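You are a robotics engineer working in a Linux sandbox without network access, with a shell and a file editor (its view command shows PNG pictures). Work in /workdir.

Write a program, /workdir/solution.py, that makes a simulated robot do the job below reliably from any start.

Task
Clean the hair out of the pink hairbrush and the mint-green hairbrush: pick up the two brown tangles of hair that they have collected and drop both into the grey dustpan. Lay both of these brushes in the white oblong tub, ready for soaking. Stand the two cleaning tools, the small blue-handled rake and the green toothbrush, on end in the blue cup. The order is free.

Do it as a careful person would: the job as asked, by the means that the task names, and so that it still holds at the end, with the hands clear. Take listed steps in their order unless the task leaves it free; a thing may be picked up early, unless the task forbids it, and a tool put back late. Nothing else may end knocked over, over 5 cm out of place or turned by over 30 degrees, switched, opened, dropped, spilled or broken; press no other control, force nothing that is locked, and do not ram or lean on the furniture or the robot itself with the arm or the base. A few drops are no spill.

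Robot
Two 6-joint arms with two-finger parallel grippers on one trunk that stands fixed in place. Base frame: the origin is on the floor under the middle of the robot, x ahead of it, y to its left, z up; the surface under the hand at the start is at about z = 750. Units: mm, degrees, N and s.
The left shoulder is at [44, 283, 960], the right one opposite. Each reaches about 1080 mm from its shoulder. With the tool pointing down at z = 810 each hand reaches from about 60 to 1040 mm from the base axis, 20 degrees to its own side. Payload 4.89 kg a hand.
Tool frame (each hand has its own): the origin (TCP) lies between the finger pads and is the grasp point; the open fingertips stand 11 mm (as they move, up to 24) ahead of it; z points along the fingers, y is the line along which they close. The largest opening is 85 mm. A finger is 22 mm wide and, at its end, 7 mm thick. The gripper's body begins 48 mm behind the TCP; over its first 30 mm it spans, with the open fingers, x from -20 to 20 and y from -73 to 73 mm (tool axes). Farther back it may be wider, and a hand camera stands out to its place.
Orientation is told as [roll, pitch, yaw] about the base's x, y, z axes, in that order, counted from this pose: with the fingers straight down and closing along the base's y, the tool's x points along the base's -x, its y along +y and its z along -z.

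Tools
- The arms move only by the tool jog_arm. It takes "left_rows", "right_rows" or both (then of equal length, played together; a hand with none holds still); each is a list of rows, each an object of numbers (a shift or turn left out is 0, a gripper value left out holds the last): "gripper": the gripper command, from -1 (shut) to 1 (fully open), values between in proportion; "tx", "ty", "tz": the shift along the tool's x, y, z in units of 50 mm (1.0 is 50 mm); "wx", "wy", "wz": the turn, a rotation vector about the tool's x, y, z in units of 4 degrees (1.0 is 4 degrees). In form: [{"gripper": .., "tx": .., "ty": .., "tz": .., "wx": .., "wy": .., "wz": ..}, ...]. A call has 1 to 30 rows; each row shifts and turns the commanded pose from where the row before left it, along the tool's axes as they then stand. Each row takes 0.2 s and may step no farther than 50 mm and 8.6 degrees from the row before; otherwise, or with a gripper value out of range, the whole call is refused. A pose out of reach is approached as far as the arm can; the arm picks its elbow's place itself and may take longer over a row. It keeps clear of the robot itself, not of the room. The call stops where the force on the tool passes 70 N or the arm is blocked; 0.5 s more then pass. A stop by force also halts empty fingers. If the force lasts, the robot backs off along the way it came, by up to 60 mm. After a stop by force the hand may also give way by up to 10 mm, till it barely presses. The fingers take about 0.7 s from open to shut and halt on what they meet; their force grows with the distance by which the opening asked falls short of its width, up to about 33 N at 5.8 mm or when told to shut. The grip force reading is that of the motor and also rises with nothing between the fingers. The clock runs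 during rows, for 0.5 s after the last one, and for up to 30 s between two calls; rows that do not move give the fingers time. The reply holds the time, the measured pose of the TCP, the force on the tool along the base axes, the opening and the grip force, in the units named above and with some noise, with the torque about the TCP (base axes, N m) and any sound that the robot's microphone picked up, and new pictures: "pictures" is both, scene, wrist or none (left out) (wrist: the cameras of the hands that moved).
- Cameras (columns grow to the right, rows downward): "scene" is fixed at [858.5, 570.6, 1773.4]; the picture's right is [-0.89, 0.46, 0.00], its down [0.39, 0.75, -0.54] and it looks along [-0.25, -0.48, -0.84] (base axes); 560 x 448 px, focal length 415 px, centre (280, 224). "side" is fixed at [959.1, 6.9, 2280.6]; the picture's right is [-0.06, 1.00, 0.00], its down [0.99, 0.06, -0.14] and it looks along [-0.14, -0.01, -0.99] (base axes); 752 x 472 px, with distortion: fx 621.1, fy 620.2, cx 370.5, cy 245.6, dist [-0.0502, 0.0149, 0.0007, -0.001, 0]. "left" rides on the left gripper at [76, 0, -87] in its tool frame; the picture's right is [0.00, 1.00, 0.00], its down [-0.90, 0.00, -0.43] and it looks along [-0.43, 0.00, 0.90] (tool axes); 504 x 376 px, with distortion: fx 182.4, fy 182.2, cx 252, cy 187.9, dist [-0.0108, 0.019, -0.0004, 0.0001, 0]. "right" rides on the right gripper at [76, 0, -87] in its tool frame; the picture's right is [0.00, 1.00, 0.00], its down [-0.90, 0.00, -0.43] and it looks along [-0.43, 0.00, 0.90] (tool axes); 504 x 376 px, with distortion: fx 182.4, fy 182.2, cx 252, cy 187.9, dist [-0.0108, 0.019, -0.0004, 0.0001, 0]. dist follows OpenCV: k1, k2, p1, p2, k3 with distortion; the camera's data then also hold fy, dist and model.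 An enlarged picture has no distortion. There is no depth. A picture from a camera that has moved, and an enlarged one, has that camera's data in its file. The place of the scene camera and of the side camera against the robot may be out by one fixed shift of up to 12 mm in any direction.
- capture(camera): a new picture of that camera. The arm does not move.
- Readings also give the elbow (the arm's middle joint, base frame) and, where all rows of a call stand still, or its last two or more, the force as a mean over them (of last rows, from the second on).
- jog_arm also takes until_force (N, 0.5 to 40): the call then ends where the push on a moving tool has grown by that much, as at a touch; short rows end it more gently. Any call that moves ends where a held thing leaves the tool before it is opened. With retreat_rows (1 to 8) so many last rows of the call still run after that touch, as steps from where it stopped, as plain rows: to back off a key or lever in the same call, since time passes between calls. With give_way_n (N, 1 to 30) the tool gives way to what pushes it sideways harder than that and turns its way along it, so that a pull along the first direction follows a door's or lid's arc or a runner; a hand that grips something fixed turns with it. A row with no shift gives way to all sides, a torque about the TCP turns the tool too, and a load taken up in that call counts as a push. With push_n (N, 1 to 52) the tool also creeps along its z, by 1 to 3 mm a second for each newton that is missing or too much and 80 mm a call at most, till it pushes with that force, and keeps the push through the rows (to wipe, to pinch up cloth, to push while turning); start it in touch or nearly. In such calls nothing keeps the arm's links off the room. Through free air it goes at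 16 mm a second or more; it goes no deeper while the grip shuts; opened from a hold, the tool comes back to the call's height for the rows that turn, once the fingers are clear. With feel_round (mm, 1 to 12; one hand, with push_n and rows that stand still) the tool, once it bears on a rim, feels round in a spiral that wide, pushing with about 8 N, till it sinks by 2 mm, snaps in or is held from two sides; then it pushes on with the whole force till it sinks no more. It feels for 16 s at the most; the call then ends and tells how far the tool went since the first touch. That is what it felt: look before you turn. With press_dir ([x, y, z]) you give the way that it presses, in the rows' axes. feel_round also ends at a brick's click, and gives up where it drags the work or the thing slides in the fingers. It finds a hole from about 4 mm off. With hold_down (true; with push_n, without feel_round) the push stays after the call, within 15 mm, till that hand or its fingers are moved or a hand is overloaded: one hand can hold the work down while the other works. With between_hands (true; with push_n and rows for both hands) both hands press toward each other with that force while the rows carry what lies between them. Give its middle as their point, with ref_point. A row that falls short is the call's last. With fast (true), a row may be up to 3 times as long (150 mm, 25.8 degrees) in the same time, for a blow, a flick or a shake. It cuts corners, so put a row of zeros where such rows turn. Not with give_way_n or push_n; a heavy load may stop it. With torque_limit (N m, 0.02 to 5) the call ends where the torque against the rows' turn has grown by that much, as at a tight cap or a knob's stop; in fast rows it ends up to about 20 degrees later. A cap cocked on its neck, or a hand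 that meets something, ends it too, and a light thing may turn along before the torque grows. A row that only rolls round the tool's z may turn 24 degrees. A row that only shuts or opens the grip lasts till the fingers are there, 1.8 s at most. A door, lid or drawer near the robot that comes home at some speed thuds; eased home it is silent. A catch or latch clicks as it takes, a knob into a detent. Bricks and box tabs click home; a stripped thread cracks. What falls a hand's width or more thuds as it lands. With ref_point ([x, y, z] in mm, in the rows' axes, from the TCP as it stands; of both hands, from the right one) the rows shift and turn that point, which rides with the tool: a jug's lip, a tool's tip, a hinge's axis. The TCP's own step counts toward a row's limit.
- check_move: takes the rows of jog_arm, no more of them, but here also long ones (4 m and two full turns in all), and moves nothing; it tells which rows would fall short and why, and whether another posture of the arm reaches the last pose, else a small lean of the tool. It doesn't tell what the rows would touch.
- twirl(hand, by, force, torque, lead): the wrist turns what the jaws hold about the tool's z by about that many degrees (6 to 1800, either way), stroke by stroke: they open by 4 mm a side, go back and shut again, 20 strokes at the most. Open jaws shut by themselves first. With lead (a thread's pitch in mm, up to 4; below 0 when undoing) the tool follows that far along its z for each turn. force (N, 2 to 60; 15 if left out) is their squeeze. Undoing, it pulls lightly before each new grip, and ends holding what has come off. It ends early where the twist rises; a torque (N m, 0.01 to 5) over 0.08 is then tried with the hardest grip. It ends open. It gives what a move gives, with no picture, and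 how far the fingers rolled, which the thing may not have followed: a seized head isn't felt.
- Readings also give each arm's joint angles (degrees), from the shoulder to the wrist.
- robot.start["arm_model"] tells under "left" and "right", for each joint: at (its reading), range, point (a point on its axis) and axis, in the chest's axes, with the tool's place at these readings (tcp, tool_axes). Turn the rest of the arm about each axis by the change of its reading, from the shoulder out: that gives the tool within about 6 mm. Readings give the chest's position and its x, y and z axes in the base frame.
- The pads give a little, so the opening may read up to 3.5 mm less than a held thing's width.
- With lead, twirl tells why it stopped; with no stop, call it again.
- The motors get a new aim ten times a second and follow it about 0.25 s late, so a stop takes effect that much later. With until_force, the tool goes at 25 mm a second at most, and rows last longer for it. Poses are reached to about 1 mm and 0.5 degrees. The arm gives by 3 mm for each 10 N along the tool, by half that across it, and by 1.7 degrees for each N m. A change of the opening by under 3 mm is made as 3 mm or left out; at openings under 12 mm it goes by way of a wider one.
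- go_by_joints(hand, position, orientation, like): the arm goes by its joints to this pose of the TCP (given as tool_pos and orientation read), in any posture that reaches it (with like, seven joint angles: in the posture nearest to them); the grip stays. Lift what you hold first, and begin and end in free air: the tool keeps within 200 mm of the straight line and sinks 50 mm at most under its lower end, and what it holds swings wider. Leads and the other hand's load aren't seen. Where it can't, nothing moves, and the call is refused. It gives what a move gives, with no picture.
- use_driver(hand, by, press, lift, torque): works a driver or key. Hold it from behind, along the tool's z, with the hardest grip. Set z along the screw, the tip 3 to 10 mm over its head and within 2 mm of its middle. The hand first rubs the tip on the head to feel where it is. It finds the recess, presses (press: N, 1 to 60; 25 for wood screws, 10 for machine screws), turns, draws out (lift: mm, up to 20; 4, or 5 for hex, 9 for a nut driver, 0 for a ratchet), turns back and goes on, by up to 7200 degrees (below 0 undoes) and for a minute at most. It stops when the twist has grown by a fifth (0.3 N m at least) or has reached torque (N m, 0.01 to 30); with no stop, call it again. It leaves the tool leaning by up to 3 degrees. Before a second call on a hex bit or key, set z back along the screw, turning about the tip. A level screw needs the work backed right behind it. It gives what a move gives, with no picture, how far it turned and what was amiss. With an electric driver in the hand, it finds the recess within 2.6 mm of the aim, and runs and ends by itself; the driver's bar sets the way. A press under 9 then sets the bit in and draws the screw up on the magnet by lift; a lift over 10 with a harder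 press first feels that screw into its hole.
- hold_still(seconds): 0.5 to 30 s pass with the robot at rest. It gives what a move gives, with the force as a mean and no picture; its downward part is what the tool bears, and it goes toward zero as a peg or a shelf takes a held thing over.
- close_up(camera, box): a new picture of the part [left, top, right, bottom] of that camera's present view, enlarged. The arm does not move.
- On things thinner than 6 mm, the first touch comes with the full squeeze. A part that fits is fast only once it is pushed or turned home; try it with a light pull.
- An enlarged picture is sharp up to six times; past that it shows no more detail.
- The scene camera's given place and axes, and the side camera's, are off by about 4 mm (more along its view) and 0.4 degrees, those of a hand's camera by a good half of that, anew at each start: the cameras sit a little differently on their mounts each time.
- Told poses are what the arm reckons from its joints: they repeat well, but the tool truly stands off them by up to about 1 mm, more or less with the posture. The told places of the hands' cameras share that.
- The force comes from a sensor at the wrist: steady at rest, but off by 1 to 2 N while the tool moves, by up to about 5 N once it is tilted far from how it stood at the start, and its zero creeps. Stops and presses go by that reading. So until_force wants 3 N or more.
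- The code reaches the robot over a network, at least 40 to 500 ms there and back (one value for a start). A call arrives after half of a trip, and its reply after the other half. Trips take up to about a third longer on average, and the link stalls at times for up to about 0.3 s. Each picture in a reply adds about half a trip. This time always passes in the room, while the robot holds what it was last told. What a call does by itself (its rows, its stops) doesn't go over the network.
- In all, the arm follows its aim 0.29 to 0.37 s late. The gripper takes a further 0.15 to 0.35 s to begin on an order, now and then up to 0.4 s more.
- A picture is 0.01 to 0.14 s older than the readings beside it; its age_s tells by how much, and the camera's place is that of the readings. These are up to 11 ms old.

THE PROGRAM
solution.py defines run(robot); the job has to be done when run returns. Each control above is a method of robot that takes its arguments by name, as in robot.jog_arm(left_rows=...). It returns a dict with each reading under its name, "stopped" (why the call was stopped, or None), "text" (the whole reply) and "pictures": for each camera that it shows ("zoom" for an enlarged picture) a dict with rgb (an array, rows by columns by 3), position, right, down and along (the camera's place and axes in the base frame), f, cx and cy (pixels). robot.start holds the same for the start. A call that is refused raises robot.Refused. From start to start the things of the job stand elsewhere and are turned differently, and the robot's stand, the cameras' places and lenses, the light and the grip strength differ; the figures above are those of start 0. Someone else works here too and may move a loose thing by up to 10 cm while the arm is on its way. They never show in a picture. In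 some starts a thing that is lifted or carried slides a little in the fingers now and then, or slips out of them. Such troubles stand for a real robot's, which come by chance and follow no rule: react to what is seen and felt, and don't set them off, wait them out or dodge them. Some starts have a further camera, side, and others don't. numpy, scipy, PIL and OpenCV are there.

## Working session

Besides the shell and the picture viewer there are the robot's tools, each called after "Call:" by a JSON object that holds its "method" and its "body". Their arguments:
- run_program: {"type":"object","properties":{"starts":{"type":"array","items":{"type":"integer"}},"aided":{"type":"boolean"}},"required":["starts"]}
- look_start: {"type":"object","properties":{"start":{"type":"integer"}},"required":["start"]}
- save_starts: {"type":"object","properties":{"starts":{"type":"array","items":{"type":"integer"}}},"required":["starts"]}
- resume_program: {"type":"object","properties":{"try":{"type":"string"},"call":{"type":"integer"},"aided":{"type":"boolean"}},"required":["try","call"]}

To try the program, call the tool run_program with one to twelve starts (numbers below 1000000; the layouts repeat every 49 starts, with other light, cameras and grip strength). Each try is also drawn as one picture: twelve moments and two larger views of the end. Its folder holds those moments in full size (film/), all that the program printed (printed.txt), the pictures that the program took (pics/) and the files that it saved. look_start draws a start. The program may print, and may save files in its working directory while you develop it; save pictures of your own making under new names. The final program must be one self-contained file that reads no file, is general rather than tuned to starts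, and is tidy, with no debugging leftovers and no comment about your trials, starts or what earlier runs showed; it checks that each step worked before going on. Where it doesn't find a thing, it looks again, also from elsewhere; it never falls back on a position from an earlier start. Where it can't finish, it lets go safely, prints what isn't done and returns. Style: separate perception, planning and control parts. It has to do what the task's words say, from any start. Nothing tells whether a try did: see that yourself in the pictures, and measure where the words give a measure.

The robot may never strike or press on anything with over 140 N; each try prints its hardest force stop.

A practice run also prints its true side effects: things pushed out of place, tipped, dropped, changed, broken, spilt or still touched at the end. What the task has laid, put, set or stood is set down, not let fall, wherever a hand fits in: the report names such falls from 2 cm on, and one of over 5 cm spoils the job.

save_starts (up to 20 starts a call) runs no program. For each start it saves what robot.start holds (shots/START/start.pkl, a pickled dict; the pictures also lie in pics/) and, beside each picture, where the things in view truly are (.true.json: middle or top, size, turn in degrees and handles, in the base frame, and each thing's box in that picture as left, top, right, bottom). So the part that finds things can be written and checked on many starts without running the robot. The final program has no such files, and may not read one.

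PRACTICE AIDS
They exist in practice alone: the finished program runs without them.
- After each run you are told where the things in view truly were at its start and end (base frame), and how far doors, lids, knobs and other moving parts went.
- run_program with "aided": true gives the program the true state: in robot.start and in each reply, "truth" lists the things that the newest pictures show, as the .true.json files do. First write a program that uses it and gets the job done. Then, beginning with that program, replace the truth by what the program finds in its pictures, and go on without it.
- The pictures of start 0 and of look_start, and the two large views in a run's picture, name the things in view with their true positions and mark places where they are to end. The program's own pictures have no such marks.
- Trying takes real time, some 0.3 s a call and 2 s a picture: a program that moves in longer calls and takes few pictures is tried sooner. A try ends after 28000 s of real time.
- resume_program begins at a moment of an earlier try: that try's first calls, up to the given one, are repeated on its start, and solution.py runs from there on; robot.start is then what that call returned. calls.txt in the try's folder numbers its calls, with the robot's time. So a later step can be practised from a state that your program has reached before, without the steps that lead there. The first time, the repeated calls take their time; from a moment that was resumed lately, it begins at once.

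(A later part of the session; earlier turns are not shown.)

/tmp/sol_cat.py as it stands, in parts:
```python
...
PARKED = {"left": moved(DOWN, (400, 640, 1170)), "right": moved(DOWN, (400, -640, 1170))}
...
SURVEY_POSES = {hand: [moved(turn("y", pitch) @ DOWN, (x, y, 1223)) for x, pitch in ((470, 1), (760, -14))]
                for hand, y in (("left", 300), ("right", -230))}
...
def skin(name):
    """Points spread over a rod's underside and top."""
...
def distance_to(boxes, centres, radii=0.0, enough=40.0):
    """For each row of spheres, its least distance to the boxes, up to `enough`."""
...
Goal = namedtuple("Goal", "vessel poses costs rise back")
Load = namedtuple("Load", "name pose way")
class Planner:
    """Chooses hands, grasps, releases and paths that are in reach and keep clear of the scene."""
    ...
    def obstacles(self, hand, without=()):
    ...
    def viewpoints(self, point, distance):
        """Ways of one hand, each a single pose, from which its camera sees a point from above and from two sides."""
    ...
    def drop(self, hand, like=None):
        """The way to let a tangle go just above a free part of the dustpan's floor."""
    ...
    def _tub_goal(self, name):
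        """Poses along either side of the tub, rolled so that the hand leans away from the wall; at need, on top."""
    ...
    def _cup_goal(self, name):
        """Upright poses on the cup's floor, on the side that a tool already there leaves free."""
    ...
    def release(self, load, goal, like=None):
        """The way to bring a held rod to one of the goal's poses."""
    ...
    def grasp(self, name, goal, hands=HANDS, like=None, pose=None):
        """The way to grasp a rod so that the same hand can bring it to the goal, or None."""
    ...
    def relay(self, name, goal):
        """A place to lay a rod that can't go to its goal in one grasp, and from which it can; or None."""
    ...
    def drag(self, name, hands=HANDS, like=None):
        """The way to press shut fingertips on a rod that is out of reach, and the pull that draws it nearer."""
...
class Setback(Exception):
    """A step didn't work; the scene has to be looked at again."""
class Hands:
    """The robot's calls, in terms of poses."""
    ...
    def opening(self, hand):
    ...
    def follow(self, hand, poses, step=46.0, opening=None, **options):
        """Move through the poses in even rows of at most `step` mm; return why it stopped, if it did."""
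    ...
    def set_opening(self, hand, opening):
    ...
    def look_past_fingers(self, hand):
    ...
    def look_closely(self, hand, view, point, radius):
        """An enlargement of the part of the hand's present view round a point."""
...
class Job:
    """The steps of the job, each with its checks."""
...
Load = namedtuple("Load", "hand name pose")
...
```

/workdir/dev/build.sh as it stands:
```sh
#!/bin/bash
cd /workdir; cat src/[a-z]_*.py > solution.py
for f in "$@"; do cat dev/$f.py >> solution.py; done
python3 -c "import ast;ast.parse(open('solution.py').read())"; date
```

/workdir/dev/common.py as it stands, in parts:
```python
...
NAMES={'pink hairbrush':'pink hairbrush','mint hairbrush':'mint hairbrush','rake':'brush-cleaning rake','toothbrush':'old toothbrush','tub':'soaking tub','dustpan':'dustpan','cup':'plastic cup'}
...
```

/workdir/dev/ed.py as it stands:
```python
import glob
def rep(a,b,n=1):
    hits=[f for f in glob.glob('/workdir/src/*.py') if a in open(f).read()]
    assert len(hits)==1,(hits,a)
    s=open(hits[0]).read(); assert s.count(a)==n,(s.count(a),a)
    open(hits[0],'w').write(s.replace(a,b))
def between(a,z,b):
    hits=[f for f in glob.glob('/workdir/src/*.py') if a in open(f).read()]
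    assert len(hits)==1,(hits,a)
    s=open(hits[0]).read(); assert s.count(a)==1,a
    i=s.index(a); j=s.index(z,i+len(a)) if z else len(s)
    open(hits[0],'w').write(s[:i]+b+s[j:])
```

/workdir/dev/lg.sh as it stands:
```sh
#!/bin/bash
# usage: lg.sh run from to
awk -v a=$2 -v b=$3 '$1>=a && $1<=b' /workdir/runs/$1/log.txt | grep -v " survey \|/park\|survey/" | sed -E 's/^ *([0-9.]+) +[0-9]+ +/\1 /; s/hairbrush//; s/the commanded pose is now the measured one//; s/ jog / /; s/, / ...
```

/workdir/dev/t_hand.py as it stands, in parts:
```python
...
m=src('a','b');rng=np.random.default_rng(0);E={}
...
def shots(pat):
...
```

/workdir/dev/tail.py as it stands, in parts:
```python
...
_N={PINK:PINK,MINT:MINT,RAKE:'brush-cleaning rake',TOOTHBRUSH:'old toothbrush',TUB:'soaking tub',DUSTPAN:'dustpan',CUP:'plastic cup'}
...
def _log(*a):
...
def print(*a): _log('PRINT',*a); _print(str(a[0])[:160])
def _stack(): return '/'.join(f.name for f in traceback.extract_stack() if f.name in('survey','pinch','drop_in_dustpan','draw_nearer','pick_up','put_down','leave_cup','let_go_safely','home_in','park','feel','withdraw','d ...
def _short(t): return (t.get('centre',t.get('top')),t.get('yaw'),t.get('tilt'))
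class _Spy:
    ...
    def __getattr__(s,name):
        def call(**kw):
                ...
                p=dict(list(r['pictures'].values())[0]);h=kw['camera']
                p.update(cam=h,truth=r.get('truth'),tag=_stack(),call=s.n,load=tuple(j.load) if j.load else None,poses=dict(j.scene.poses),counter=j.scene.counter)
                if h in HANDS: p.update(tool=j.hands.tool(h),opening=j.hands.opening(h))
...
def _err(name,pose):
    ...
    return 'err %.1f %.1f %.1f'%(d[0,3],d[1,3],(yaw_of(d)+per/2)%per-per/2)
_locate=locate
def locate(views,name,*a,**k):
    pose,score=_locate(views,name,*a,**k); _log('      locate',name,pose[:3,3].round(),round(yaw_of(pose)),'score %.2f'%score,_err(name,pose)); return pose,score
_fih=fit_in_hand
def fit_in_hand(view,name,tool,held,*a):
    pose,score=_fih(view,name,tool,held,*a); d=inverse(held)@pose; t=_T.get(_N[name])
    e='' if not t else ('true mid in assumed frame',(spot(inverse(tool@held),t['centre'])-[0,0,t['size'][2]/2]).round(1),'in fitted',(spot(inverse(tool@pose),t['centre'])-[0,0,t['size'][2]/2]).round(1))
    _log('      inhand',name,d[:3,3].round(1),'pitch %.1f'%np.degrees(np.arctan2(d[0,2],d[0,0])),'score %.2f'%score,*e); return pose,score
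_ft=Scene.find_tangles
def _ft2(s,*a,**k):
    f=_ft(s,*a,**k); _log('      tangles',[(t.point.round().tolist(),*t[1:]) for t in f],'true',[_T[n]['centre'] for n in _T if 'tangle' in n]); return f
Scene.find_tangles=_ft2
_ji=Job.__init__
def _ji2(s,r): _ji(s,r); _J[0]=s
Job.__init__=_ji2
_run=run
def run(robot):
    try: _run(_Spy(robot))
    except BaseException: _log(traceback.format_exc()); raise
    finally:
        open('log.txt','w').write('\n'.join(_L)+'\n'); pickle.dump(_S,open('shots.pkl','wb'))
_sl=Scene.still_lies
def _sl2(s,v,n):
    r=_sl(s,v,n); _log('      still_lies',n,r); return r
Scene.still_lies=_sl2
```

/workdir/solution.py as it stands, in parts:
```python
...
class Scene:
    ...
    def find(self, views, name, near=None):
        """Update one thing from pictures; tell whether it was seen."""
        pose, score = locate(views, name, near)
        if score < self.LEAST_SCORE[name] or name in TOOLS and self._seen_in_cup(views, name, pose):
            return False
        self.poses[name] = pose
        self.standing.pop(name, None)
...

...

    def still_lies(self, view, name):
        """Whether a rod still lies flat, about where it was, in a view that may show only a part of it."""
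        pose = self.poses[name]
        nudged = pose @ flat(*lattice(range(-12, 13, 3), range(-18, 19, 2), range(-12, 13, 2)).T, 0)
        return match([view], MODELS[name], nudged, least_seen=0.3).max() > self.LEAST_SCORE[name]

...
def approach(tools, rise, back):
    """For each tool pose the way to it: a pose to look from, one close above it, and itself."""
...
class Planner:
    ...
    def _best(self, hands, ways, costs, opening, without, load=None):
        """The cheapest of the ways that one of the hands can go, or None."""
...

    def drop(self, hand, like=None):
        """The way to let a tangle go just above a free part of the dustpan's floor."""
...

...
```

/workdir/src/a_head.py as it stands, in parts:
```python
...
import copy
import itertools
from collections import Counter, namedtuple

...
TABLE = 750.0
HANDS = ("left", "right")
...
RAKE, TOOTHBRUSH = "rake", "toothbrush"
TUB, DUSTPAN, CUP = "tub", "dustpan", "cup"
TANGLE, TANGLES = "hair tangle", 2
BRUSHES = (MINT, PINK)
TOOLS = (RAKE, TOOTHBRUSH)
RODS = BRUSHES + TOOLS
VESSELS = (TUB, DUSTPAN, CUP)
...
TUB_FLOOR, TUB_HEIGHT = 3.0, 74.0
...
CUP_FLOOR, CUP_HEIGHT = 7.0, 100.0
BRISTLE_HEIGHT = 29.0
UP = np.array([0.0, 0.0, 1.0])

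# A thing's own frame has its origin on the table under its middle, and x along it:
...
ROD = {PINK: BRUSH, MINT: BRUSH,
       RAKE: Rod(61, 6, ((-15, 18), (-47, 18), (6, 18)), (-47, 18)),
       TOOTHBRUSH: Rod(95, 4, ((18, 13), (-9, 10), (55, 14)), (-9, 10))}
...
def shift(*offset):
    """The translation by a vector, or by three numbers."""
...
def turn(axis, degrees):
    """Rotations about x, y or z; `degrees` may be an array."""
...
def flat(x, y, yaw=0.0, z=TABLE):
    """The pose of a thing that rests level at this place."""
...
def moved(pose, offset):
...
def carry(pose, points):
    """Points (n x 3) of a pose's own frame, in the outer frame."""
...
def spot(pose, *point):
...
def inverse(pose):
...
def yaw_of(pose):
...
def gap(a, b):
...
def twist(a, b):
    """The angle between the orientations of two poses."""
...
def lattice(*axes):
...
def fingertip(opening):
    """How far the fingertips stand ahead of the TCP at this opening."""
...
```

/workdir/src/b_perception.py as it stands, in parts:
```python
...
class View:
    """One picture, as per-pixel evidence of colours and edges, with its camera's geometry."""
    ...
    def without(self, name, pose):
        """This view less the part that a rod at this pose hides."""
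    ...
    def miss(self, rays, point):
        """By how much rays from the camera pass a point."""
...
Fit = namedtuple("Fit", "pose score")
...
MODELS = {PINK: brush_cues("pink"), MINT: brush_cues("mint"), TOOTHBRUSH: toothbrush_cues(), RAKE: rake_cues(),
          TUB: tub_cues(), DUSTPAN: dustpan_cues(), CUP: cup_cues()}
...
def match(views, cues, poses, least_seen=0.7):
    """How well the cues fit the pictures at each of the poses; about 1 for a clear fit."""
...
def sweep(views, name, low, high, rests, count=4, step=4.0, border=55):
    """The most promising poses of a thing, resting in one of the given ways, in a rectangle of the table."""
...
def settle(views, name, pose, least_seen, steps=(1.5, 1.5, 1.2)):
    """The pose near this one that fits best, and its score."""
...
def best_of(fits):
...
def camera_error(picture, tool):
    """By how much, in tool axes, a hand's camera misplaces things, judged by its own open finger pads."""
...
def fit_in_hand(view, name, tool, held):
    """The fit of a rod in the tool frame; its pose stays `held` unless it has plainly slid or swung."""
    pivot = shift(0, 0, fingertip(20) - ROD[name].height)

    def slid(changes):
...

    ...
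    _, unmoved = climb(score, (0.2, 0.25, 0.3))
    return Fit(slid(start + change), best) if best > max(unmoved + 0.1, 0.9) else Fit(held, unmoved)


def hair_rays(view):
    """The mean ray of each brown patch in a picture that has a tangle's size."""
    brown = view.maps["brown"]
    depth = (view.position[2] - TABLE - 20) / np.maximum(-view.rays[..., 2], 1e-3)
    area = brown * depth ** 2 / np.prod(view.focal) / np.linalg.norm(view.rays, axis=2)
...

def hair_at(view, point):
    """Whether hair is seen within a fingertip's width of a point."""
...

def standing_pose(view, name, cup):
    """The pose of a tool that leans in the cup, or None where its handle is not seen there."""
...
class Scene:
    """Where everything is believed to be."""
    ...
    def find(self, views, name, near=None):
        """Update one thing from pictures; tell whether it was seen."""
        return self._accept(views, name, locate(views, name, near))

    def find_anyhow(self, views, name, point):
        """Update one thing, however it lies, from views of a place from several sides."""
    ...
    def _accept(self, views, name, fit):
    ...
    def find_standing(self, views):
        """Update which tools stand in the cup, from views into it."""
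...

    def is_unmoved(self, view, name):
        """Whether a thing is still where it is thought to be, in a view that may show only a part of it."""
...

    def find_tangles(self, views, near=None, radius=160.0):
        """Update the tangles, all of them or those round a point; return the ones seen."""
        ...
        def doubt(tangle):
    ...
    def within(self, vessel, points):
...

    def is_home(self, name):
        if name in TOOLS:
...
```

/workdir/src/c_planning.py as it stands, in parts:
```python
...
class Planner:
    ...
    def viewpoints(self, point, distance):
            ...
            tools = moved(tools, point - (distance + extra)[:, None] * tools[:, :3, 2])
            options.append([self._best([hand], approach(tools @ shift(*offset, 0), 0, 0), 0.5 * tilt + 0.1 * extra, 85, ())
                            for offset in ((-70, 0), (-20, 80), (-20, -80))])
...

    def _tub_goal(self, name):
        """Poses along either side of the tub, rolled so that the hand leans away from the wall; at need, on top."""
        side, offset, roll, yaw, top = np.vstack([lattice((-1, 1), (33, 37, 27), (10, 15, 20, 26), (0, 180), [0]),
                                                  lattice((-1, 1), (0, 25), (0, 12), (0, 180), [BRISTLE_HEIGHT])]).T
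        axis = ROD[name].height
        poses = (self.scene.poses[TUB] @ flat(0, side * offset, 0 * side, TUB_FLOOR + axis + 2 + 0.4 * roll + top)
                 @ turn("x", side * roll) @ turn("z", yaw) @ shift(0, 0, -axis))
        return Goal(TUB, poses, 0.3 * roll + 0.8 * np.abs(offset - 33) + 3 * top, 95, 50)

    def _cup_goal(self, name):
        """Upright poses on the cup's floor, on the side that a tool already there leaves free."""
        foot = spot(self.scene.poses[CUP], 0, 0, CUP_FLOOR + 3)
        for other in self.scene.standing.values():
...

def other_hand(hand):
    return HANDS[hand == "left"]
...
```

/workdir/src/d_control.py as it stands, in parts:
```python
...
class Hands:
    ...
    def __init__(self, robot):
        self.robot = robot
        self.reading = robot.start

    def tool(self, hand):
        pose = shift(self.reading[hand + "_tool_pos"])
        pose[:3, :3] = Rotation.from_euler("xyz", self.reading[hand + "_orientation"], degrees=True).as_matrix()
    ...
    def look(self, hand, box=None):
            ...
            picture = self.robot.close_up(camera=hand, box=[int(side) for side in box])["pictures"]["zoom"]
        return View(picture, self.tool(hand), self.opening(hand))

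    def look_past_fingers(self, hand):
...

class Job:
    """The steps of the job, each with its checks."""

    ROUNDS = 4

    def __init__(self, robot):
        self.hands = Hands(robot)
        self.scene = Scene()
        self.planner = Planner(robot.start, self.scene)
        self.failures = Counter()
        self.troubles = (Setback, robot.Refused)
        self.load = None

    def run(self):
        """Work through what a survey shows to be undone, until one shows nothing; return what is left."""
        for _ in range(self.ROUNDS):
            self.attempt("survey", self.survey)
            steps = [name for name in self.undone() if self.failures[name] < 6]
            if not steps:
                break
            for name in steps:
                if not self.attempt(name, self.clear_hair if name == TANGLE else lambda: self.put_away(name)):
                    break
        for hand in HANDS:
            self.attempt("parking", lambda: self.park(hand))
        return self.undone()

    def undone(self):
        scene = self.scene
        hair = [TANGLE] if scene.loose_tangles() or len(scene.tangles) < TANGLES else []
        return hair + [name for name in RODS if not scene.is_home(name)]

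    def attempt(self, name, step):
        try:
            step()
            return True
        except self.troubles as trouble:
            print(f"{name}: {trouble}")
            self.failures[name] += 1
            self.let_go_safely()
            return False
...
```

View /workdir/viz/s.png

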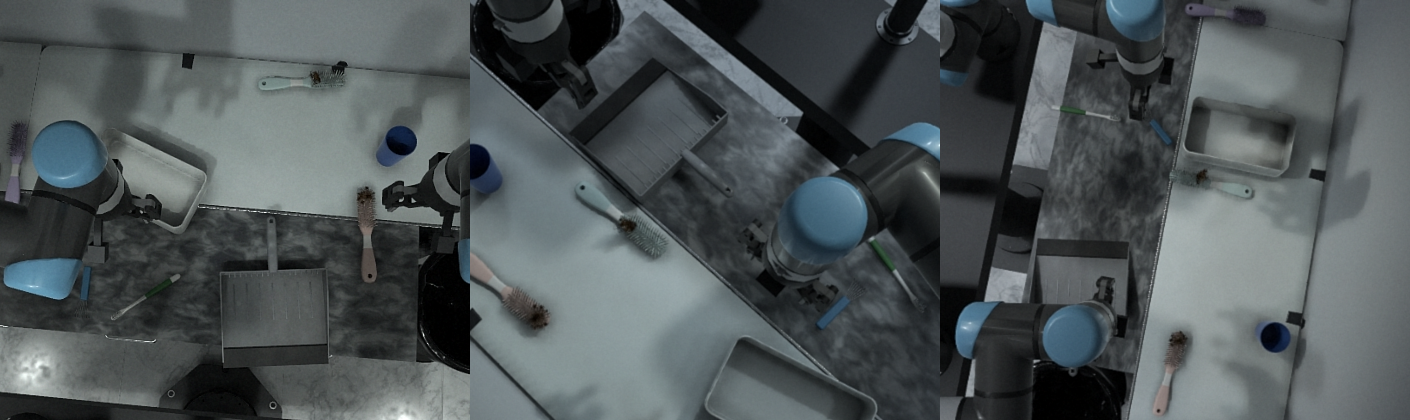

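```bash
cd /workdir/dev && cat > e4.py <<'E'
from ed import *
between('''    def _tub_goal(''','''    def _cup_goal(''','''    def _tub_goal(self, name):
        """Poses along a free side of the tub, rolled so that the hand leans off the wall; else on what is in it."""
        tub, axis = self.scene.poses[TUB], ROD[name].height
        side, offset, roll, yaw = lattice((-1, 1), (33, 37, 27), (10, 15, 20, 26), (0, 180)).T
        poses = (tub @ flat(0, side * offset, 0 * side, TUB_FLOOR + axis + 2 + 0.4 * roll)
                 @ turn("x", side * roll) @ turn("z", yaw) @ shift(0, 0, -axis))
        room = distance_to(self.obstacles(HANDS[0], (name, TUB, TANGLE)), carry(poses, skin(name)))
        if room.max() < 8:
            poses = moved(poses, 24 * UP)
        return Goal(TUB, poses, 0.3 * roll + 0.8 * np.abs(offset - 33), 95, 50)

''')
rep('''        self.reading = robot.start

''','''        self.reading = robot.start
        self.camera_errors = {hand: camera_error(robot.start["pictures"][hand], self.tool(hand)) for hand in HANDS}

''')
rep('''        return View(picture, self.tool(hand), self.opening(hand))
''','''        tool = self.tool(hand)
        position = picture["position"] - tool[:3, :3] @ self.camera_errors[hand]
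        return View({**picture, "position": position}, tool, self.opening(hand))
''')
between('class Job:',None,'''class Job:
    """The steps of the job, each with its checks."""

    ROUNDS = 16
    TRIES = 7

    def __init__(self, robot):
        self.hands = Hands(robot)
        self.scene = Scene()
        self.planner = Planner(robot.start, self.scene)
        self.troubles = (Setback, robot.Refused)
        self.failures = Counter()
        self.in_doubt = set()
        self.last_seen = {}
        self.load = None
        self.way_in = None

    def run(self):
        """Work through what a survey shows to be undone, until one shows nothing; return what is left."""
        self.attempt("survey", self.survey)
        for _ in range(self.ROUNDS):
            steps = [name for name in self.undone() if self.failures[name] < self.TRIES]
            if not steps:
                break
            for name in sorted(steps, key=lambda each: self.failures[each] // 2):
                step = self.clear_hair if name == TANGLE else functools.partial(self.put_away, name)
                if not self.scene.has_hair(name) and not self.attempt(name, step):
                    break
            self.attempt("survey", self.survey)
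        for hand in HANDS:
            self.attempt("parking", functools.partial(self.park, hand))
        return self.undone()

    def undone(self):
        scene = self.scene
        hair = [TANGLE] if scene.loose_tangles() or len(scene.tangles) < TANGLES else []
        return hair + [name for name in RODS if not scene.is_home(name) or name in self.in_doubt]

    def attempt(self, name, step):
        try:
            step()
        except self.troubles as trouble:
            print(f"{name}: {trouble}")
            self.failures[name] += 1
            self.in_doubt.add(name)
            self.let_go_safely()
            return False
        self.in_doubt.discard(name)
        return True

    def let_go_safely(self):
        """After a setback: back out, and put what is still held back where it was, or else straight down."""
        for remedy in (self.withdraw, self.put_back, self.lower_and_open):
            try:
                remedy()
            except self.troubles as trouble:
                print(f"letting go: {trouble}")
        self.load = self.way_in = None

    def put_back(self):
        if self.load:
            way = self.load.way
            self.travel(way.hand, way.look)
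            self.hover(way)
            self.feel(way.hand, way.touch)
            self.let_go(way)
            self.withdraw()

    def lower_and_open(self):
        if self.load:
            tool = self.hands.tool(self.load.way.hand)
            self.way_in = way = self.load.way._replace(look=tool, above=tool)
            self.feel(way.hand, moved(tool, (TABLE - tool[2, 3]) * UP))
            self.let_go(way)
            self.withdraw()

    # ---- moving

    def move(self, hand, poses, **options):
        """Move through the poses; a stop that wasn't asked for, or the loss of the load, is a setback."""
        stopped = self.hands.follow(hand, poses, **options)
        self.check_grip(stopped)
        if stopped and "until_force" not in options:
            raise Setback(stopped)

    def check_grip(self, stopped=None):
        if self.load:
            name, hand = self.load.name, self.load.way.hand
            self.last_seen[name] = self.hands.tool(hand)[:3, 3]
            if "left the tool" in (stopped or "") if name == TANGLE else self.hands.opening(hand) < 2.5:
                self.load = None
                raise Setback("it is not in the fingers")

    def travel(self, hand, pose, opening=None):
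        """Go through free air, with whatever the hand holds."""
        load = carry(self.load.pose, skin(self.load.name)) if self.holds_rod(hand) else None
        width = max(self.hands.opening(hand), opening or 0)
        path = self.planner.path(hand, self.hands.tool(hand), pose, width, load)
        if path is None:
            raise Setback("no free path")
        self.move(hand, path, opening=opening)
        if gap(self.hands.tool(hand), pose) > 15 or twist(self.hands.tool(hand), pose) > 10:
            raise Setback("the arm fell short")

    def park(self, hand):
        if gap(self.hands.tool(hand), PARKED[hand]) > 20:
            self.travel(hand, PARKED[hand], OPEN)

    def hover(self, way):
        self.way_in = way
        self.move(way.hand, [way.look, way.above], step=20, opening=None if self.load else way.opening)

    def feel(self, hand, pose):
        """Move slowly to a pose, stopping at a touch; return by how much the hand stays short of it."""
        self.move(hand, [pose], step=4.8, until_force=4.0)
        return gap(self.hands.tool(hand), pose)

    def let_go(self, way):
        self.load = None
        self.hands.set_opening(way.hand, way.opening)

    def withdraw(self):
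        """Go back out along the way by which a hand has come down."""
        way = self.way_in
        if way:
            self.move(way.hand, [way.above, way.look], step=15)
            self.way_in = None

    def home_in(self, plan, update, mark):
        """Look and plan until the plan holds still, and come to hover; return the way, or None if there is none.

        `plan(last way)` makes a way, `update(hand, view)` renews the beliefs that it rests on, and
        `mark(view)` tells whether they still hold when the hand has come close.
        """
        way, before = plan(None), None
        for _ in range(6):
            if way is None:
                return None
            update(way.hand, self.look_from(way))
            tool, way = self.hands.tool(way.hand), plan(way)
            if way and gap(way.look, tool) < 25 and twist(way.look, tool) < 25:
                self.hover(way)
                load = self.load
                if mark(self.look(way.hand)) and load is self.load or before and gap(before.touch, way.touch) < 4:
                    return way
                before = way
                self.withdraw()
        raise Setback("the plan keeps changing")

    # ---- looking

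    def look(self, hand):
        """The view of a hand's camera, less the rod that the hand holds; a slide of that rod is noted."""
        view = self.hands.look(hand)
        if not self.holds_rod(hand):
            return view
        tool = self.hands.tool(hand)
        pose = slid_pose(view, self.load.name, tool, self.load.pose)
        if pose is not None:
            self.load = self.load._replace(pose=pose)
        return view.without(self.load.name, tool @ self.load.pose)

    def look_from(self, way):
        self.park(other_hand(way.hand))
        self.travel(way.hand, way.look, None if self.load else OPEN)
        return self.look(way.hand)

    def look_round(self, point, distance, radius):
        """Enlarged views of a place from several sides."""
        return [self.hands.look_closely(way.hand, self.look_from(way), point, radius)
                for way in self.planner.viewpoints(point, distance)]

    def survey(self):
        """Find everything from high up, then look from close by for what is missing or in doubt."""
        views = []
        aside = (0, 60, -60)[sum(self.failures.values()) % 3]
        for hand in sorted(HANDS, key=lambda each: self.hands.tool(each)[2, 3]):
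            for pose in sorted(SURVEY_POSES[hand], key=lambda each: gap(each, self.hands.tool(hand))):
                self.travel(hand, moved(pose, (0, aside, 0)), OPEN)
                views.append(self.hands.look_past_fingers(hand))
        scene = self.scene
        self.last_seen.update({name: pose[:3, 3] for name, pose in scene.poses.items()})
        scene.survey(views)
        for name in VESSELS + RODS:
            if name in self.in_doubt or name not in scene.poses and name not in scene.standing:
                self.search(name, views)
        if TANGLE in self.in_doubt or len(scene.tangles) < TANGLES:
            self.search_tangles()

    def search(self, name, overview):
        """Look for a thing where the overview best suggests it, where it last was, and in the cup."""
        hint = self.scene.poses.pop(name, None)
        if hint is None:
            hint = best_of(locate([view], name) for view in overview).pose
        for place in spread_out([hint[:3, 3], self.last_seen.get(name)]):
            views = self.look_round(place, 260, 230)
            if views and self.scene.find_anyhow(views, name, place):
                return
        if name in TOOLS and CUP in self.scene.poses:
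            self.look_into_cup()

    def search_tangles(self):
        scene = self.scene
        seen = spread_out([tangle.point for tangle in scene.loose_tangles()])
        likely = [spot(scene.poses[name], 50, 0, 0) for name in BRUSHES + (DUSTPAN, TUB) if name in scene.poses]
        for index, place in enumerate(spread_out(seen + [self.last_seen.get(TANGLE)] + likely)):
            if index < len(seen) or len(scene.tangles) < TANGLES:
                scene.find_tangles(self.look_round(place, 200, 170), near=place)

    def look_into_cup(self):
        views = self.look_round(spot(self.scene.poses[CUP], 0, 0, CUP_HEIGHT), 210, 130)
        if not views:
            raise Setback("no way to look into the cup")
        self.refind(CUP, *views)
        self.scene.find_standing(views)

    def refind(self, name, *views):
        if not self.scene.find(views, name, near=self.scene.poses[name]):
            raise Setback(f"the {name} is no longer where it was")

    def need(self, *names):
        for name in names:
            if name not in self.scene.poses:
                raise Setback(f"the {name} was not found")

    # ---- hair

    def clear_hair(self):
        self.need(DUSTPAN)
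        for _ in range(8):
            loose = self.scene.loose_tangles()
            if not loose:
                break
            tangle = next((each for each in loose if self.planner.pinch(each)), None)
            brush = next((each.support for each in loose if each.support in BRUSHES), None)
            if tangle:
                if self.pinch(tangle):
                    self.drop_in_dustpan()
            elif brush:
                self.draw_nearer(brush)
            else:
                raise Setback("there is no room to pinch it")
        if TANGLE in self.undone():
            raise Setback("not both are seen in the dustpan")

    def pinch(self, tangle):
        """Take a tangle in the fingers; tell whether there was a way to it."""
        def plan(last):
            if last:
                return self.planner.pinch(tangle, self.failures[TANGLE], [last.hand], last.touch)
            hands = [hand for hand in HANDS if self.planner.drop(hand)]
            return self.planner.pinch(tangle, self.failures[TANGLE], hands)

        def update(_, view):
            nonlocal tangle
            if tangle.support in BRUSHES:
                self.refind(tangle.support, view)
            seen = self.scene.find_tangles([view], near=tangle.point)
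            seen = [each for each in seen if not self.scene.within(DUSTPAN, [each.point])]
            if not seen:
                raise Setback("it is no longer where it was")
            tangle = min(seen, key=lambda each: np.linalg.norm(each.point - tangle.point))

        way = self.home_in(plan, update, lambda view: hair_at(view, tangle.point, 8))
        if way is None:
            return False
        if self.feel(way.hand, way.touch) > 8:
            raise Setback("something is in the fingers' way")
        if self.hands.set_opening(way.hand, 0) > 6:
            self.let_go(way)
            raise Setback("the fingers met more than hair")
        self.load = Load(TANGLE, None, way)
        self.scene.tangles = [each for each in self.scene.tangles if each is not tangle]
        self.withdraw()
        view = self.look(way.hand)
        if tangle.support in BRUSHES and not self.scene.still_lies(view, tangle.support):
            raise Setback("the brush came up with the hair")
        if hair_at(view, tangle.point, 20) and not hair_at(view, spot(way.look, 0, 0, fingertip(0)), 12):
            raise Setback("it stayed behind")
        return True

    def drop_in_dustpan(self):
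        hand = self.load.way.hand
        way = self.home_in(lambda last: self.planner.drop(hand, last and last.touch),
                           lambda _, view: self.refind(DUSTPAN, view),
                           lambda view: self.scene.is_unmoved(view, DUSTPAN))
        if way is None:
            raise Setback("no way to the dustpan")
        self.feel(hand, way.touch)
        self.let_go(way)
        self.withdraw()
        before = len(self.scene.tangles)
        self.scene.find_tangles([self.look(hand)], near=way.touch[:3, 3], radius=60)
        if len(self.scene.tangles) <= before:
            raise Setback("it is not seen in the dustpan")

    # ---- brushes and tools

    def holds_rod(self, hand):
        return self.load is not None and self.load.way.hand == hand and self.load.name != TANGLE

    def put_away(self, name):
        self.need(TUB if name in BRUSHES else CUP)
        for _ in range(7):
            goal = self.planner.goal(name)
            # A brush that came into the tub by a mishap is laid there anew, if the hand can get at it.
            if self.scene.is_home(name) and not (name in self.in_doubt and name in BRUSHES
                                                 and self.planner.grasp(name, goal)):
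                return
            self.need(name)
            if not self.planner.grasp(name, goal):
                goal = self.planner.relay(name, goal)
            if goal is None:
                self.draw_nearer(name)
            elif self.pick_up(name, goal):
                self.put_down(goal)
                self.in_doubt.discard(name)
        raise Setback("it doesn't get to its place")

    def draw_nearer(self, name):
        """Slide a rod that can't be worked on where it lies toward the robot, under the shut fingertips."""
        pull = None

        def plan(last):
            nonlocal pull
            way, pull = self.planner.drag(name, [last.hand], last.touch) if last else self.planner.drag(name)
            return way

        way = self.home_in(plan, lambda _, view: self.refind(name, view), lambda view: self.scene.is_unmoved(view, name))
        if way is None:
            raise Setback(f"no way to the {name}")
        hand, before = way.hand, self.scene.poses[name]
        self.feel(hand, moved(way.touch, -6 * UP))
        tool = self.hands.tool(hand)
        self.way_in = way._replace(above=moved(way.above, pull), look=moved(way.look, pull))
        self.hands.follow(hand, [moved(tool, pull)], step=8, push_n=6, press_dir=(-tool[2, :3]).tolist())
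        self.withdraw()
        self.hands.set_opening(hand, OPEN)
        view = self.look(hand)
        self.scene.poses[name] = moved(before, pull / 2)
        self.refind(name, view)
        self.scene.tangles = [tangle for tangle in self.scene.tangles if tangle.support != name]
        self.scene.find_tangles([view], near=self.scene.poses[name][:3, 3])
        if gap(self.scene.poses[name], before) < 15:
            raise Setback(f"the {name} didn't come along")

    def pick_up(self, name, goal):
        """Take a rod so that it can be brought to the goal; tell whether there was a way to it."""
        def plan(last):
            return self.planner.grasp(name, goal, [last.hand], last.touch) if last else self.planner.grasp(name, goal)

        def update(hand, view):
            self.refind(name, view)
            if name == RAKE:
                self.refind(name, self.hands.look_closely(hand, view, spot(self.scene.poses[name], -21, 0, 6), 95))

        way = self.home_in(plan, update, lambda view: self.scene.is_unmoved(view, name))
        if way is None:
            return False
        if self.feel(way.hand, way.touch) > 6:
            raise Setback("something is in the fingers' way")
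        self.hands.set_opening(way.hand, 0)
        self.load = Load(name, inverse(self.hands.tool(way.hand)) @ self.scene.poses.pop(name), way)
        self.withdraw()
        return True

    def put_down(self, goal):
        name, vessel = self.load.name, goal.vessel

        def update(_, view):
            nonlocal goal
            if vessel:
                self.refind(vessel, view)
                goal = self.planner.goal(name)

        way = self.home_in(lambda last: self.planner.release(self.load, goal, last and last.touch), update,
                           lambda view: not vessel or self.scene.is_unmoved(view, vessel))
        if way is None:
            raise Setback("no way to put it down")
        if self.feel(way.hand, way.touch) > 14:
            raise Setback("it touched too early")
        if vessel == CUP:
            self.leave_in_cup(name, way)
            return
        laid = self.hands.tool(way.hand) @ self.load.pose
        self.let_go(way)
        self.scene.poses[name] = flat(*laid[:2, 3], yaw_of(laid))
        self.withdraw()
        self.hands.set_opening(way.hand, OPEN)
        self.refind(name, self.look(way.hand))

    def leave_in_cup(self, name, way):
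        """Let a tool go in the cup, back out from beside it, and see that it stands there."""
        if not self.scene.is_unmoved(self.look(way.hand), CUP):
            raise Setback("the cup has moved")
        self.let_go(way)
        self.scene.standing[name] = None
        back = self.hands.tool(way.hand) @ shift(0, 0, -110)
        self.way_in = way._replace(above=back, look=back)
        self.withdraw()
        self.look_into_cup()
        if name not in self.scene.standing:
            raise Setback("it is not seen in the cup")


def run(robot):
    undone = Job(robot).run()
    print("Not done: " + ", ".join(undone) if undone else "The job is done.")
''')
rep('import itertools\n','import functools\nimport itertools\n')
rep('''BRISTLE_HEIGHT = 29.0
''','''BRISTLE_HEIGHT = 29.0
OPEN = 85.0
''')
rep('0.1 * extra, 85, ())','0.1 * extra, OPEN, ())')
rep('''def other_hand(hand):''','''def spread_out(points):
    """Places on the table under these points, leaving out unknown ones and those close to an earlier one."""
    places = []
    for point in points:
        if point is not None and all(np.linalg.norm(point[:2] - place[:2]) > 80 for place in places):
            places.append(np.r_[point[:2], TABLE])
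    return places


def other_hand(hand):''')
between('def hair_at(','def standing_pose','''def hair_at(view, point, radius):
    """Whether hair is seen that near to a point."""
    return view.maps["brown"][view.miss(view.rays, point) < radius].sum() > 4


''')
between('def fit_in_hand(','    pivot = shift(0, 0, fing','''def slid_pose(view, name, tool, held):
    """The pose in the tool frame of a rod that has plainly slid or swung from where it was held, else None."""
''')
between('    return Fit(slid(start + change), best) if','\n\n\ndef hair_rays','''    return slid(start + change) if best > max(unmoved + 0.1, 0.9) else None''')
rep('''    def find_tangles(self''','''    def still_lies(self, view, name):
        """Whether a rod still lies flat, at or near its place."""
        return self.is_unmoved(view, name) or self.find([view], name, self.poses[name])

    def find_tangles(self''')
rep('''    def is_home(self''','''    def has_hair(self, name):
        return any(tangle.support == name for tangle in self.tangles)

    def is_home(self''')
E
python3 e4.py && python3 - <<'E'
s=open('tail.py').read()
s=s[:s.index('_locate=locate')]+'''_locate=locate
def locate(views,name,*a,**k):
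    f=_locate(views,name,*a,**k); pose,score=f
    if sys._getframe(1).f_code.co_name!='is_unmoved': _log('      locate',name,pose[:3,3].round(),round(yaw_of(pose)),'score %.2f'%score,_err(name,pose))
    return f
_lp=locate_propped
def locate_propped(views,name,*a,**k):
    f=_lp(views,name,*a,**k); pose,score=f; _log('      propped',name,pose[:3,3].round(),round(yaw_of(pose)),'pitch %d'%np.degrees(np.arcsin(-pose[2,0])),'score %.2f'%score,_err(name,pose)); return f
_fih=slid_pose
def slid_pose(view,name,tool,held,*a):
    pose=_fih(view,name,tool,held,*a)
    if pose is None: return pose
    d=inverse(held)@pose; t=_T.get(_N[name])
    e='' if not t else 'tilt true %d fit %d'%(t['tilt'],np.degrees(np.arccos((tool@pose)[2,2])))
    _log('      SLID',name,d[:3,3].round(1),'pitch %.1f'%np.degrees(np.arctan2(d[0,2],d[0,0])),e); return pose
_ft=Scene.find_tangles
def _ft2(s,*a,**k):
    f=_ft(s,*a,**k); _log('      tangles',[(t.point.round().astype(int).tolist(),*t[1:]) for t in f],'true',[np.int_(_T[n]['centre']).tolist() for n in _T if 'tangle' in n]); return f
Scene.find_tangles=_ft2
_ji=Job.__init__
def _ji2(s,r): _ji(s,r); _J[0]=s; _log('camera',{h:e.round(1).tolist() for h,e in s.hands.camera_errors.items()})
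Job.__init__=_ji2
_run=run
def run(robot):
    try: _run(_Spy(robot))
    except BaseException: _log(traceback.format_exc()); raise
    finally:
        open('log.txt','w').write('\\n'.join(_L)+'\\n'); pickle.dump(_S,open('shots.pkl','wb'))
_sl=Scene.is_unmoved
def _sl2(s,v,n):
    r=_sl(s,v,n)
    if not r: _log('      MOVED',n)
    return r
Scene.is_unmoved=_sl2
_fs=Scene.find_standing
def _fs2(s,v):
    _fs(s,v); _log('      standing',{n:round(yaw_of(p)) for n,p in s.standing.items()})
Scene.find_standing=_fs2
'''
s=s.replace("'leave_cup'","'leave_in_cup'").replace("'descend','search','inspect'","'hover','search','search_tangles','look_into_cup'").replace("load=tuple(j.load) if j.load else None","load=(j.load.way.hand,j.load.name,j.load.pose) if j.load else None")
open('tail.py','w').write(s)
E
cat > t_still.py <<'E'
from t_hand import *
E={}
for r,i,p,TR,V in shots(['012','007']):
    tag=p['tag'];n=None
    if tag in('put_down/descend','put_down','put_down/home_in') and p['load'] and r[:3]=='012':
        n=m.TUB if p['load'][1] in m.BRUSHES else m.CUP
    elif tag in('pick_up/descend','pinch','draw_nearer/descend'):
        n=min([n for n in m.RODS if n in p['poses']],key=lambda n:m.gap(p['poses'][n],p['tool']))
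    if not n or np.hypot(*(p['poses'][n]-p['tool'])[:2,3])>160 or n==m.TUB and tag=='put_down': continue
    v=V()
    if p['load'] and p['load'][1]!=m.TANGLE: v=v.without(p['load'][1],p['tool']@p['load'][2])
    sc=m.Scene();sc.poses=dict(p['poses']);t=TR[NAMES[n]];c=t.get('centre',t.get('top'))
    if tag=='pinch': x='%d%d:%d'%(sc.is_unmoved(v,n),sc.still_lies(v,n),t['tilt'])
    elif 'home_in' in tag: f=m.locate([v],n,m.moved(sc.poses[n],(60,-50,0)));x='%.2f:%d'%(f.score,np.hypot(*(f.pose[:2,3]-c[:2])))
    else: sc.poses[n]=m.flat(*c[:2],t['yaw']+180*(n=='toothbrush'))@m.flat(1.5,-1.5,1,0);x='%d'%sc.is_unmoved(v,n)
    E.setdefault((n[:4],tag),[]).append(x)
for k in sorted(E): print(k,' '.join(E[k]))
E
time python3 t_still.py
```

```text
('cup', 'put_down') 1 1 1 1 1 1
('cup', 'put_down/descend') 1 1 1 1 1 1
('cup', 'put_down/home_in') 1.12:0 1.04:0 0.98:2 0.98:2 1.07:1 0.92:0
('mint', 'draw_nearer/descend') 1
('mint', 'pick_up/descend') 1 1 1 1 1 1
('mint', 'pinch') 01:26 00:28 11:0 11:0 11:0 11:0 11:0 01:28 01:28 11:0 11:0 11:0 11:0 01:0 01:0 01:0 11:0 11:0 11:0
('pink', 'draw_nearer/descend') 1 1
('pink', 'pick_up/descend') 1 1 1 1 1 1
('pink', 'pinch') 11:0 11:0 11:0 11:0 01:0 01:0 01:0 01:0 11:0 01:29 11:0
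('rake', 'pick_up/descend') 1 1 1 1 1 1
('toot', 'pick_up/descend') 1 1 1 1 1
('tub', 'put_down/descend') 1 1 1 1 1 1 1 1 1
('tub', 'put_down/home_in') 1.13:1 0.81:18 0.99:1 0.67:23 1.15:1 1.03:1 1.01:0 1.03:1 1.10:2 1.15:1 1.02:0
real	0m42.858s
user	0m42.382s
sys	0m0.592s
```

```bash
cd /workdir/dev && cat > e5.py <<'E'
from ed import *
between('''    poses = sweep(views, name, near[:2, 3] - radius''','def locate_propped','''    poses = sweep(views, name, near[:2, 3] - radius, near[:2, 3] + radius, [np.eye(4)], count=7)
    unmoved, *others = (settle(views, name, pose, 0.45) for pose in [near] + poses)
    return best_of(others) if best_of(others).score > unmoved.score + 0.08 else unmoved


''')
between('''        pose = self.poses[name]
        here = settle''','    def find_tangles(','''        pose, _ = locate([view], name, self.poses[name])
        return (gap(pose, self.poses[name]) < (8 if name in RODS else 12)
                and match([view], MODELS[name], pose[None], least_seen=0.3)[0] > self.LEAST_SCORE[name])

    def hangs_from(self, view, name, lift):
        """Whether a brush is seen to have risen with a point of its head rather than to lie on the table."""
        pose, half = self.poses[name], ROD[name].half_length
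        along, aside, yaw, pitch = lattice(range(-10, 51, 6), range(-24, 25, 4), range(-15, 16, 3), range(15, 41, 5)).T
        raised = pose @ flat(along - half, aside, yaw, 0) @ turn("y", -pitch) @ shift(half, 0, 0)
        return match([view], MODELS[name], raised, 0.45).max(), locate([view], name, pose).score

''')
E
python3 e5.py && sed -i "s/x='%d%d:%d'%(sc.is_unmoved(v,n),sc.still_lies(v,n),t\['tilt'\])/x='%.2f\/%.2f:%d'%(*sc.hangs_from(v,n,0),t['tilt'])+(r+str(i))*(t['tilt']>5)/" t_still.py && python3 t_still.py
```

```text
('cup', 'put_down') 0 0 1 1 1 1
('cup', 'put_down/descend') 1 1 1 1 1 1
('cup', 'put_down/home_in') 1.12:0 1.04:0 0.98:2 0.98:2 1.07:1 0.92:0
('mint', 'draw_nearer/descend') 1
('mint', 'pick_up/descend') 1 1 1 1 1 1
('mint', 'pinch') 0.31/0.74:26007_start15 0.38/0.40:28007_start29 0.68/0.91:0 0.59/0.77:0 0.54/0.78:0 0.56/0.80:0 0.54/0.64:0 0.46/0.51:28007_start49 0.49/0.49:28007_start811 0.87/0.95:0 0.81/0.89:0 0.74/0.84:0 0.74/0.84:0 0.40/0.89:0 0.79/0.93:0 0.84/0.93:0 0.85/0.94:0 0.79/0.89:0 0.75/0.88:0
('pink', 'draw_nearer/descend') 1 1
('pink', 'pick_up/descend') 1 1 1 1 1 1
('pink', 'pinch') 0.68/0.95:0 0.86/1.05:0 0.44/0.50:0 0.71/0.94:0 0.55/0.75:0 0.81/1.02:0 0.39/1.08:0 0.51/0.67:0 0.81/0.99:0 0.94/0.87:29012_start511 0.85/1.08:0
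('rake', 'pick_up/descend') 1 1 1 1 1 1
('toot', 'pick_up/descend') 1 1 1 1 1
('tub', 'put_down/descend') 1 1 1 1 1 1 1 1 1
('tub', 'put_down/home_in') 1.13:1 0.81:18 0.99:1 0.69:22 1.15:1 1.03:1 1.01:0 1.03:1 1.10:2 1.15:1 1.02:0
```

```bash
cd /workdir && dev/lg.sh 012_start5 50 80 150 | head -30; python3 dev/sh.py 3 007_start1:5 007_start2:9 007_start4:9 012_start5:11,12 012_start3:60
```

```text
53.6 #26 capture right pinch shot 9
53.6 locate pink  [ 852. -299.  750.] 87 score 1.01 err 2.2 -3.8 0.2
53.6 tangles [([854.0 -211.0 782.0] 'pink ')] true [[851.0 -209.0 781.0] [443.0 -305.0 759.0]]
53.6 #27 r 3 pinch/descend [853.6 -214.1 841.6] [0 0 87] w 54.2 F [0.1 0.0 0.0] 
55.5 #28 capture right pinch/descend shot 10
55.5 #29 r 11 pinch/descend/feel [854.0 -214.2 802.0] [0 0 88] w 54.2 F [0.1 0.1 0.8] 
58.5 #30 r 1 pinch [854.1 -214.4 803.0] [0 0 88] w 0.7 F [0.2 0.2 2.8] 
60.2 #31 r 7 pinch/withdraw [854.2 -214.5 895.5] [0 0 87] w 0.7 F [0.3 0.1 -0.3] 
62.3 #32 capture right pinch shot 11
62.3 TRUTH round hair tangle ([855.0 -208.0 882.0] None None)
62.3 TRUTH pink  ([847.0 -286.0 812.0] 86.0 29)
62.3 still_lies pink  True
62.3 #33 r 13 drop_in_dustpan [367.8 -354.6 936.5] [0 15 -15] w 0.7 F [1.0 0.1 0.2] 
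65.8 #34 capture right drop_in_dustpan shot 12
65.8 TRUTH round hair tangle ([371.0 -356.0 922.0] None None)
65.8 TRUTH pink  ([792.0 -301.0 764.0] 117.0 0)
65.8 locate dustpan [ 370. -286.  750.] -62 score 0.69 err -1.4 0.6 0.5
65.8 #35 r 6 drop_in_dustpan [354.8 -348.5 799.9] [0 15 -15] w 0.7 F [0.8 0.8 0.3] 
68.5 #36 r 1 drop_in_dustpan [354.7 -348.5 799.8] [0 15 -15] w 54.9 F [0.8 0.6 0.3] 
70.3 #37 r 10 drop_in_dustpan/withdraw [366.5 -351.8 938.0] [0 15 -15] w 54.9 F [0.3 -0.1 0.2] 
73.0 #38 capture right drop_in_dustpan shot 13
73.0 TRUTH round hair tangle ([347.0 -351.0 759.0] None None)
73.0 tangles [([347.0 -353.0 760.0] 'dustpan')] true [[347.0 -351.0 759.0] [443.0 -305.0 759.0]]
76.0 #40 l 17 pick_up [780.0 40.9 879.0] [0 0 -72] w 85.0 F [-0.6 -0.3 0.0] 
```

View /workdir/viz/s.png

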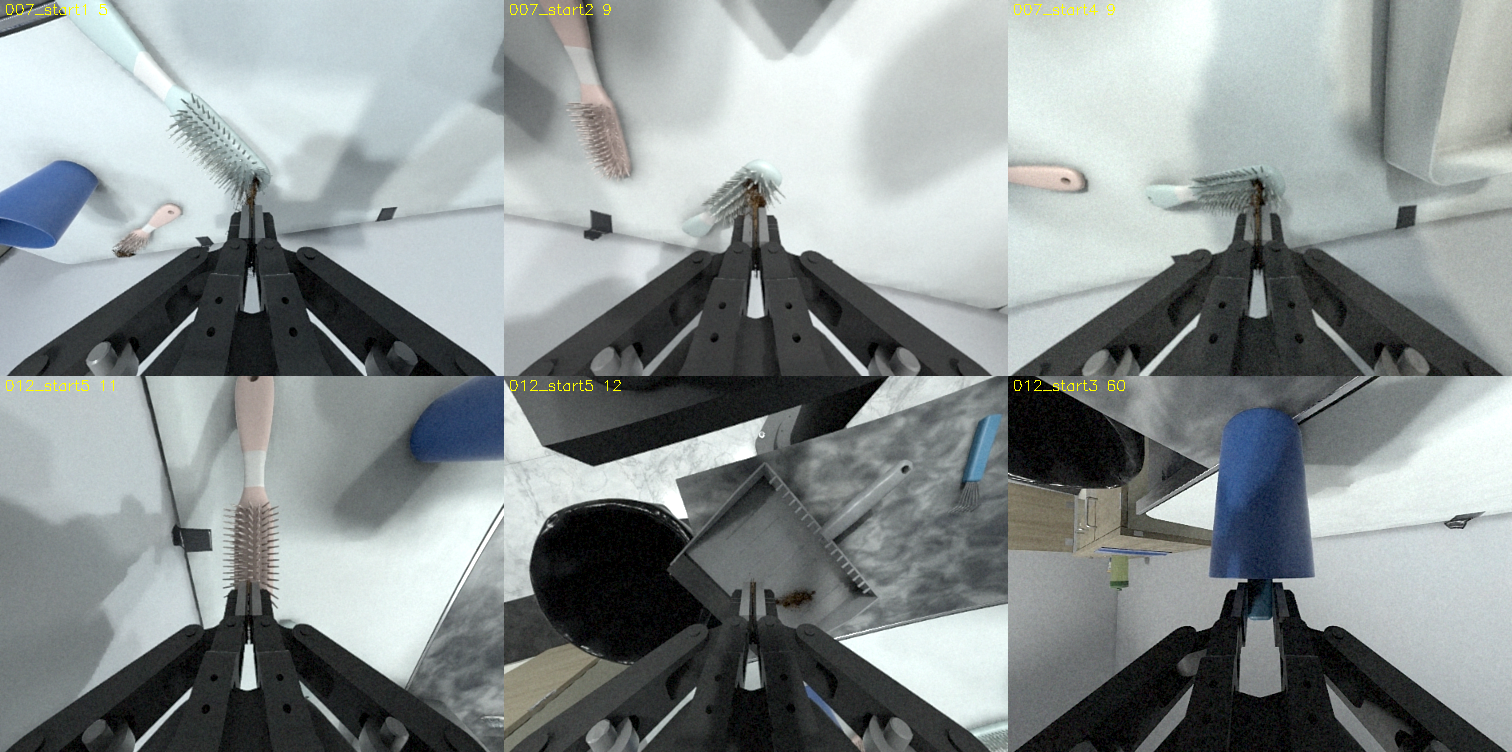

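```bash
cd /workdir/dev && cat > e6.py <<'E'
from ed import *
between('''    def is_unmoved(''','    def find_tangles(','''    def is_seen(self, view, name, pose):
        """Whether a thing fits this pose in a view that may show only a part of it."""
        return match([view], MODELS[name], pose[None], least_seen=0.3)[0] > 0.8 * self.LEAST_SCORE[name]

    def is_unmoved(self, view, name):
        pose, _ = locate([view], name, self.poses[name])
        return gap(pose, self.poses[name]) < (8 if name in RODS else 12) and self.is_seen(view, name, pose)

''')
rep('''        return self._accept(views, name, locate(views, name, near))
''','''        pose, score = locate(views, name, near)
        as_expected = near is not None and gap(pose, near) < 12
        return self._accept(views, name, Fit(pose, score + 0.12 * as_expected))
''')
rep('''    def drop(self, hand''','''    def sidestep(self, way):
        """A single pose beside a way's first, with room under the hand for a brush's head."""
        asides = np.array([50, -50, 30, -30])
        tools = way.look @ flat(0, asides, 0 * asides, 0)
        head = lattice(range(-30, 31, 15), range(-30, 31, 15), (30, 55))
        return self._best([way.hand], approach(tools, 0, 0), 50 - np.abs(asides), 0, (TANGLE,), head)

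    def drop(self, hand''')
between('''        if tangle.support in BRUSHES and not self.scene.still_lies''','    def drop_in_dustpan','''        if hair_at(view, tangle.point, 20) and not hair_at(view, spot(way.look, 0, 0, fingertip(0)), 12):
            raise Setback("it stayed behind")
        if tangle.support in BRUSHES and not self.still_lies(tangle.support, way, view):
            raise Setback("the brush came up with the hair")
        return True

    def still_lies(self, brush, way, view):
        """Whether a brush has stayed on the table: it is where it was, or it doesn't follow a step aside."""
        if self.scene.is_unmoved(view, brush):
            return True
        aside = self.planner.sidestep(way)
        if aside is None or not self.scene.find([view], brush, self.scene.poses[brush]):
            return False
        self.move(way.hand, [aside.look], step=15)
        return self.scene.is_unmoved(self.look(way.hand), brush)

''')
E
python3 e6.py && ./build.sh tail && python3 -m pyflakes ../solution.py 2>&1 | head
```

```text
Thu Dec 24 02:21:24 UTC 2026
python3.13: No module named pyflakes
```

```bash
cd /workdir/dev && cat > e7.py <<'E'
from ed import *
rep('''            raise Setback("it stayed behind")''','''            self.load = None
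            raise Setback("it stayed behind")''')
rep('''            self.move(way.hand, [way.above, way.look], step=15)
''','''            below = self.hands.tool(way.hand)[2, 3] < way.above[2, 3]
            self.move(way.hand, [way.above, way.look] if below else [way.look], step=15)
''')
E
python3 e7.py && ./build.sh tail && cat > lint.py <<'E'
import ast,builtins,sys,symtable
s=''.join(open(f'/workdir/src/{f}').read() for f in('a_head.py','b_perception.py','c_planning.py','d_control.py'))
t=ast.parse(s);top=symtable.symtable(s,'x','exec');G={x.get_name() for x in top.get_symbols() if x.is_assigned() or x.is_imported() or x.is_namespace()}
def walk(tb):
    for x in tb.get_symbols():
        if x.is_global() and x.is_referenced() and x.get_name() not in G and not hasattr(builtins,x.get_name()): print('undefined',x.get_name(),'in',tb.get_name())
    for c in tb.get_children(): walk(c)
walk(top)
used={n.id for n in ast.walk(t) if isinstance(n,ast.Name) and isinstance(n.ctx,ast.Load)}|{n.attr for n in ast.walk(t) if isinstance(n,ast.Attribute)}
defs={n.name for n in ast.walk(t) if isinstance(n,ast.FunctionDef)}
print('unused',sorted((G|defs)-used-{'__init__'}))
attrs=defs|{n.attr for n in ast.walk(t) if isinstance(n,ast.Attribute) and isinstance(n.ctx,ast.Store)}|{n.id for n in ast.walk(t) if isinstance(n,ast.Name) and n.id.isupper()}
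print('unknown',{ast.unparse(n) for n in ast.walk(t) if isinstance(n,ast.Attribute) and ast.unparse(n.value) in('self','scene','self.scene','self.planner','self.hands','view','arm') and n.attr not in attrs})
for f in ast.walk(t):
    if isinstance(f,ast.FunctionDef):
        u={n.id for n in ast.walk(f) if isinstance(n,ast.Name) and isinstance(n.ctx,ast.Load)}
        d={a.arg for a in f.args.args}|{n.id for n in ast.walk(f) if isinstance(n,ast.Name) and isinstance(n.ctx,ast.Store)}
        if d-u-{'self','_'}: print('unused in',f.name,d-u-{'self','_'})
print('long',[i+1 for i,l in enumerate(s.split('\n')) if len(l)>120],'lines',s.count('\n'))
E
python3 lint.py
```

```text
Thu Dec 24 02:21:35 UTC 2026
unused []
unknown set()
unused in plan {'pull'}
unused in update {'goal'}
long [353, 376, 882, 935, 952, 1104, 1572] lines 1651
```

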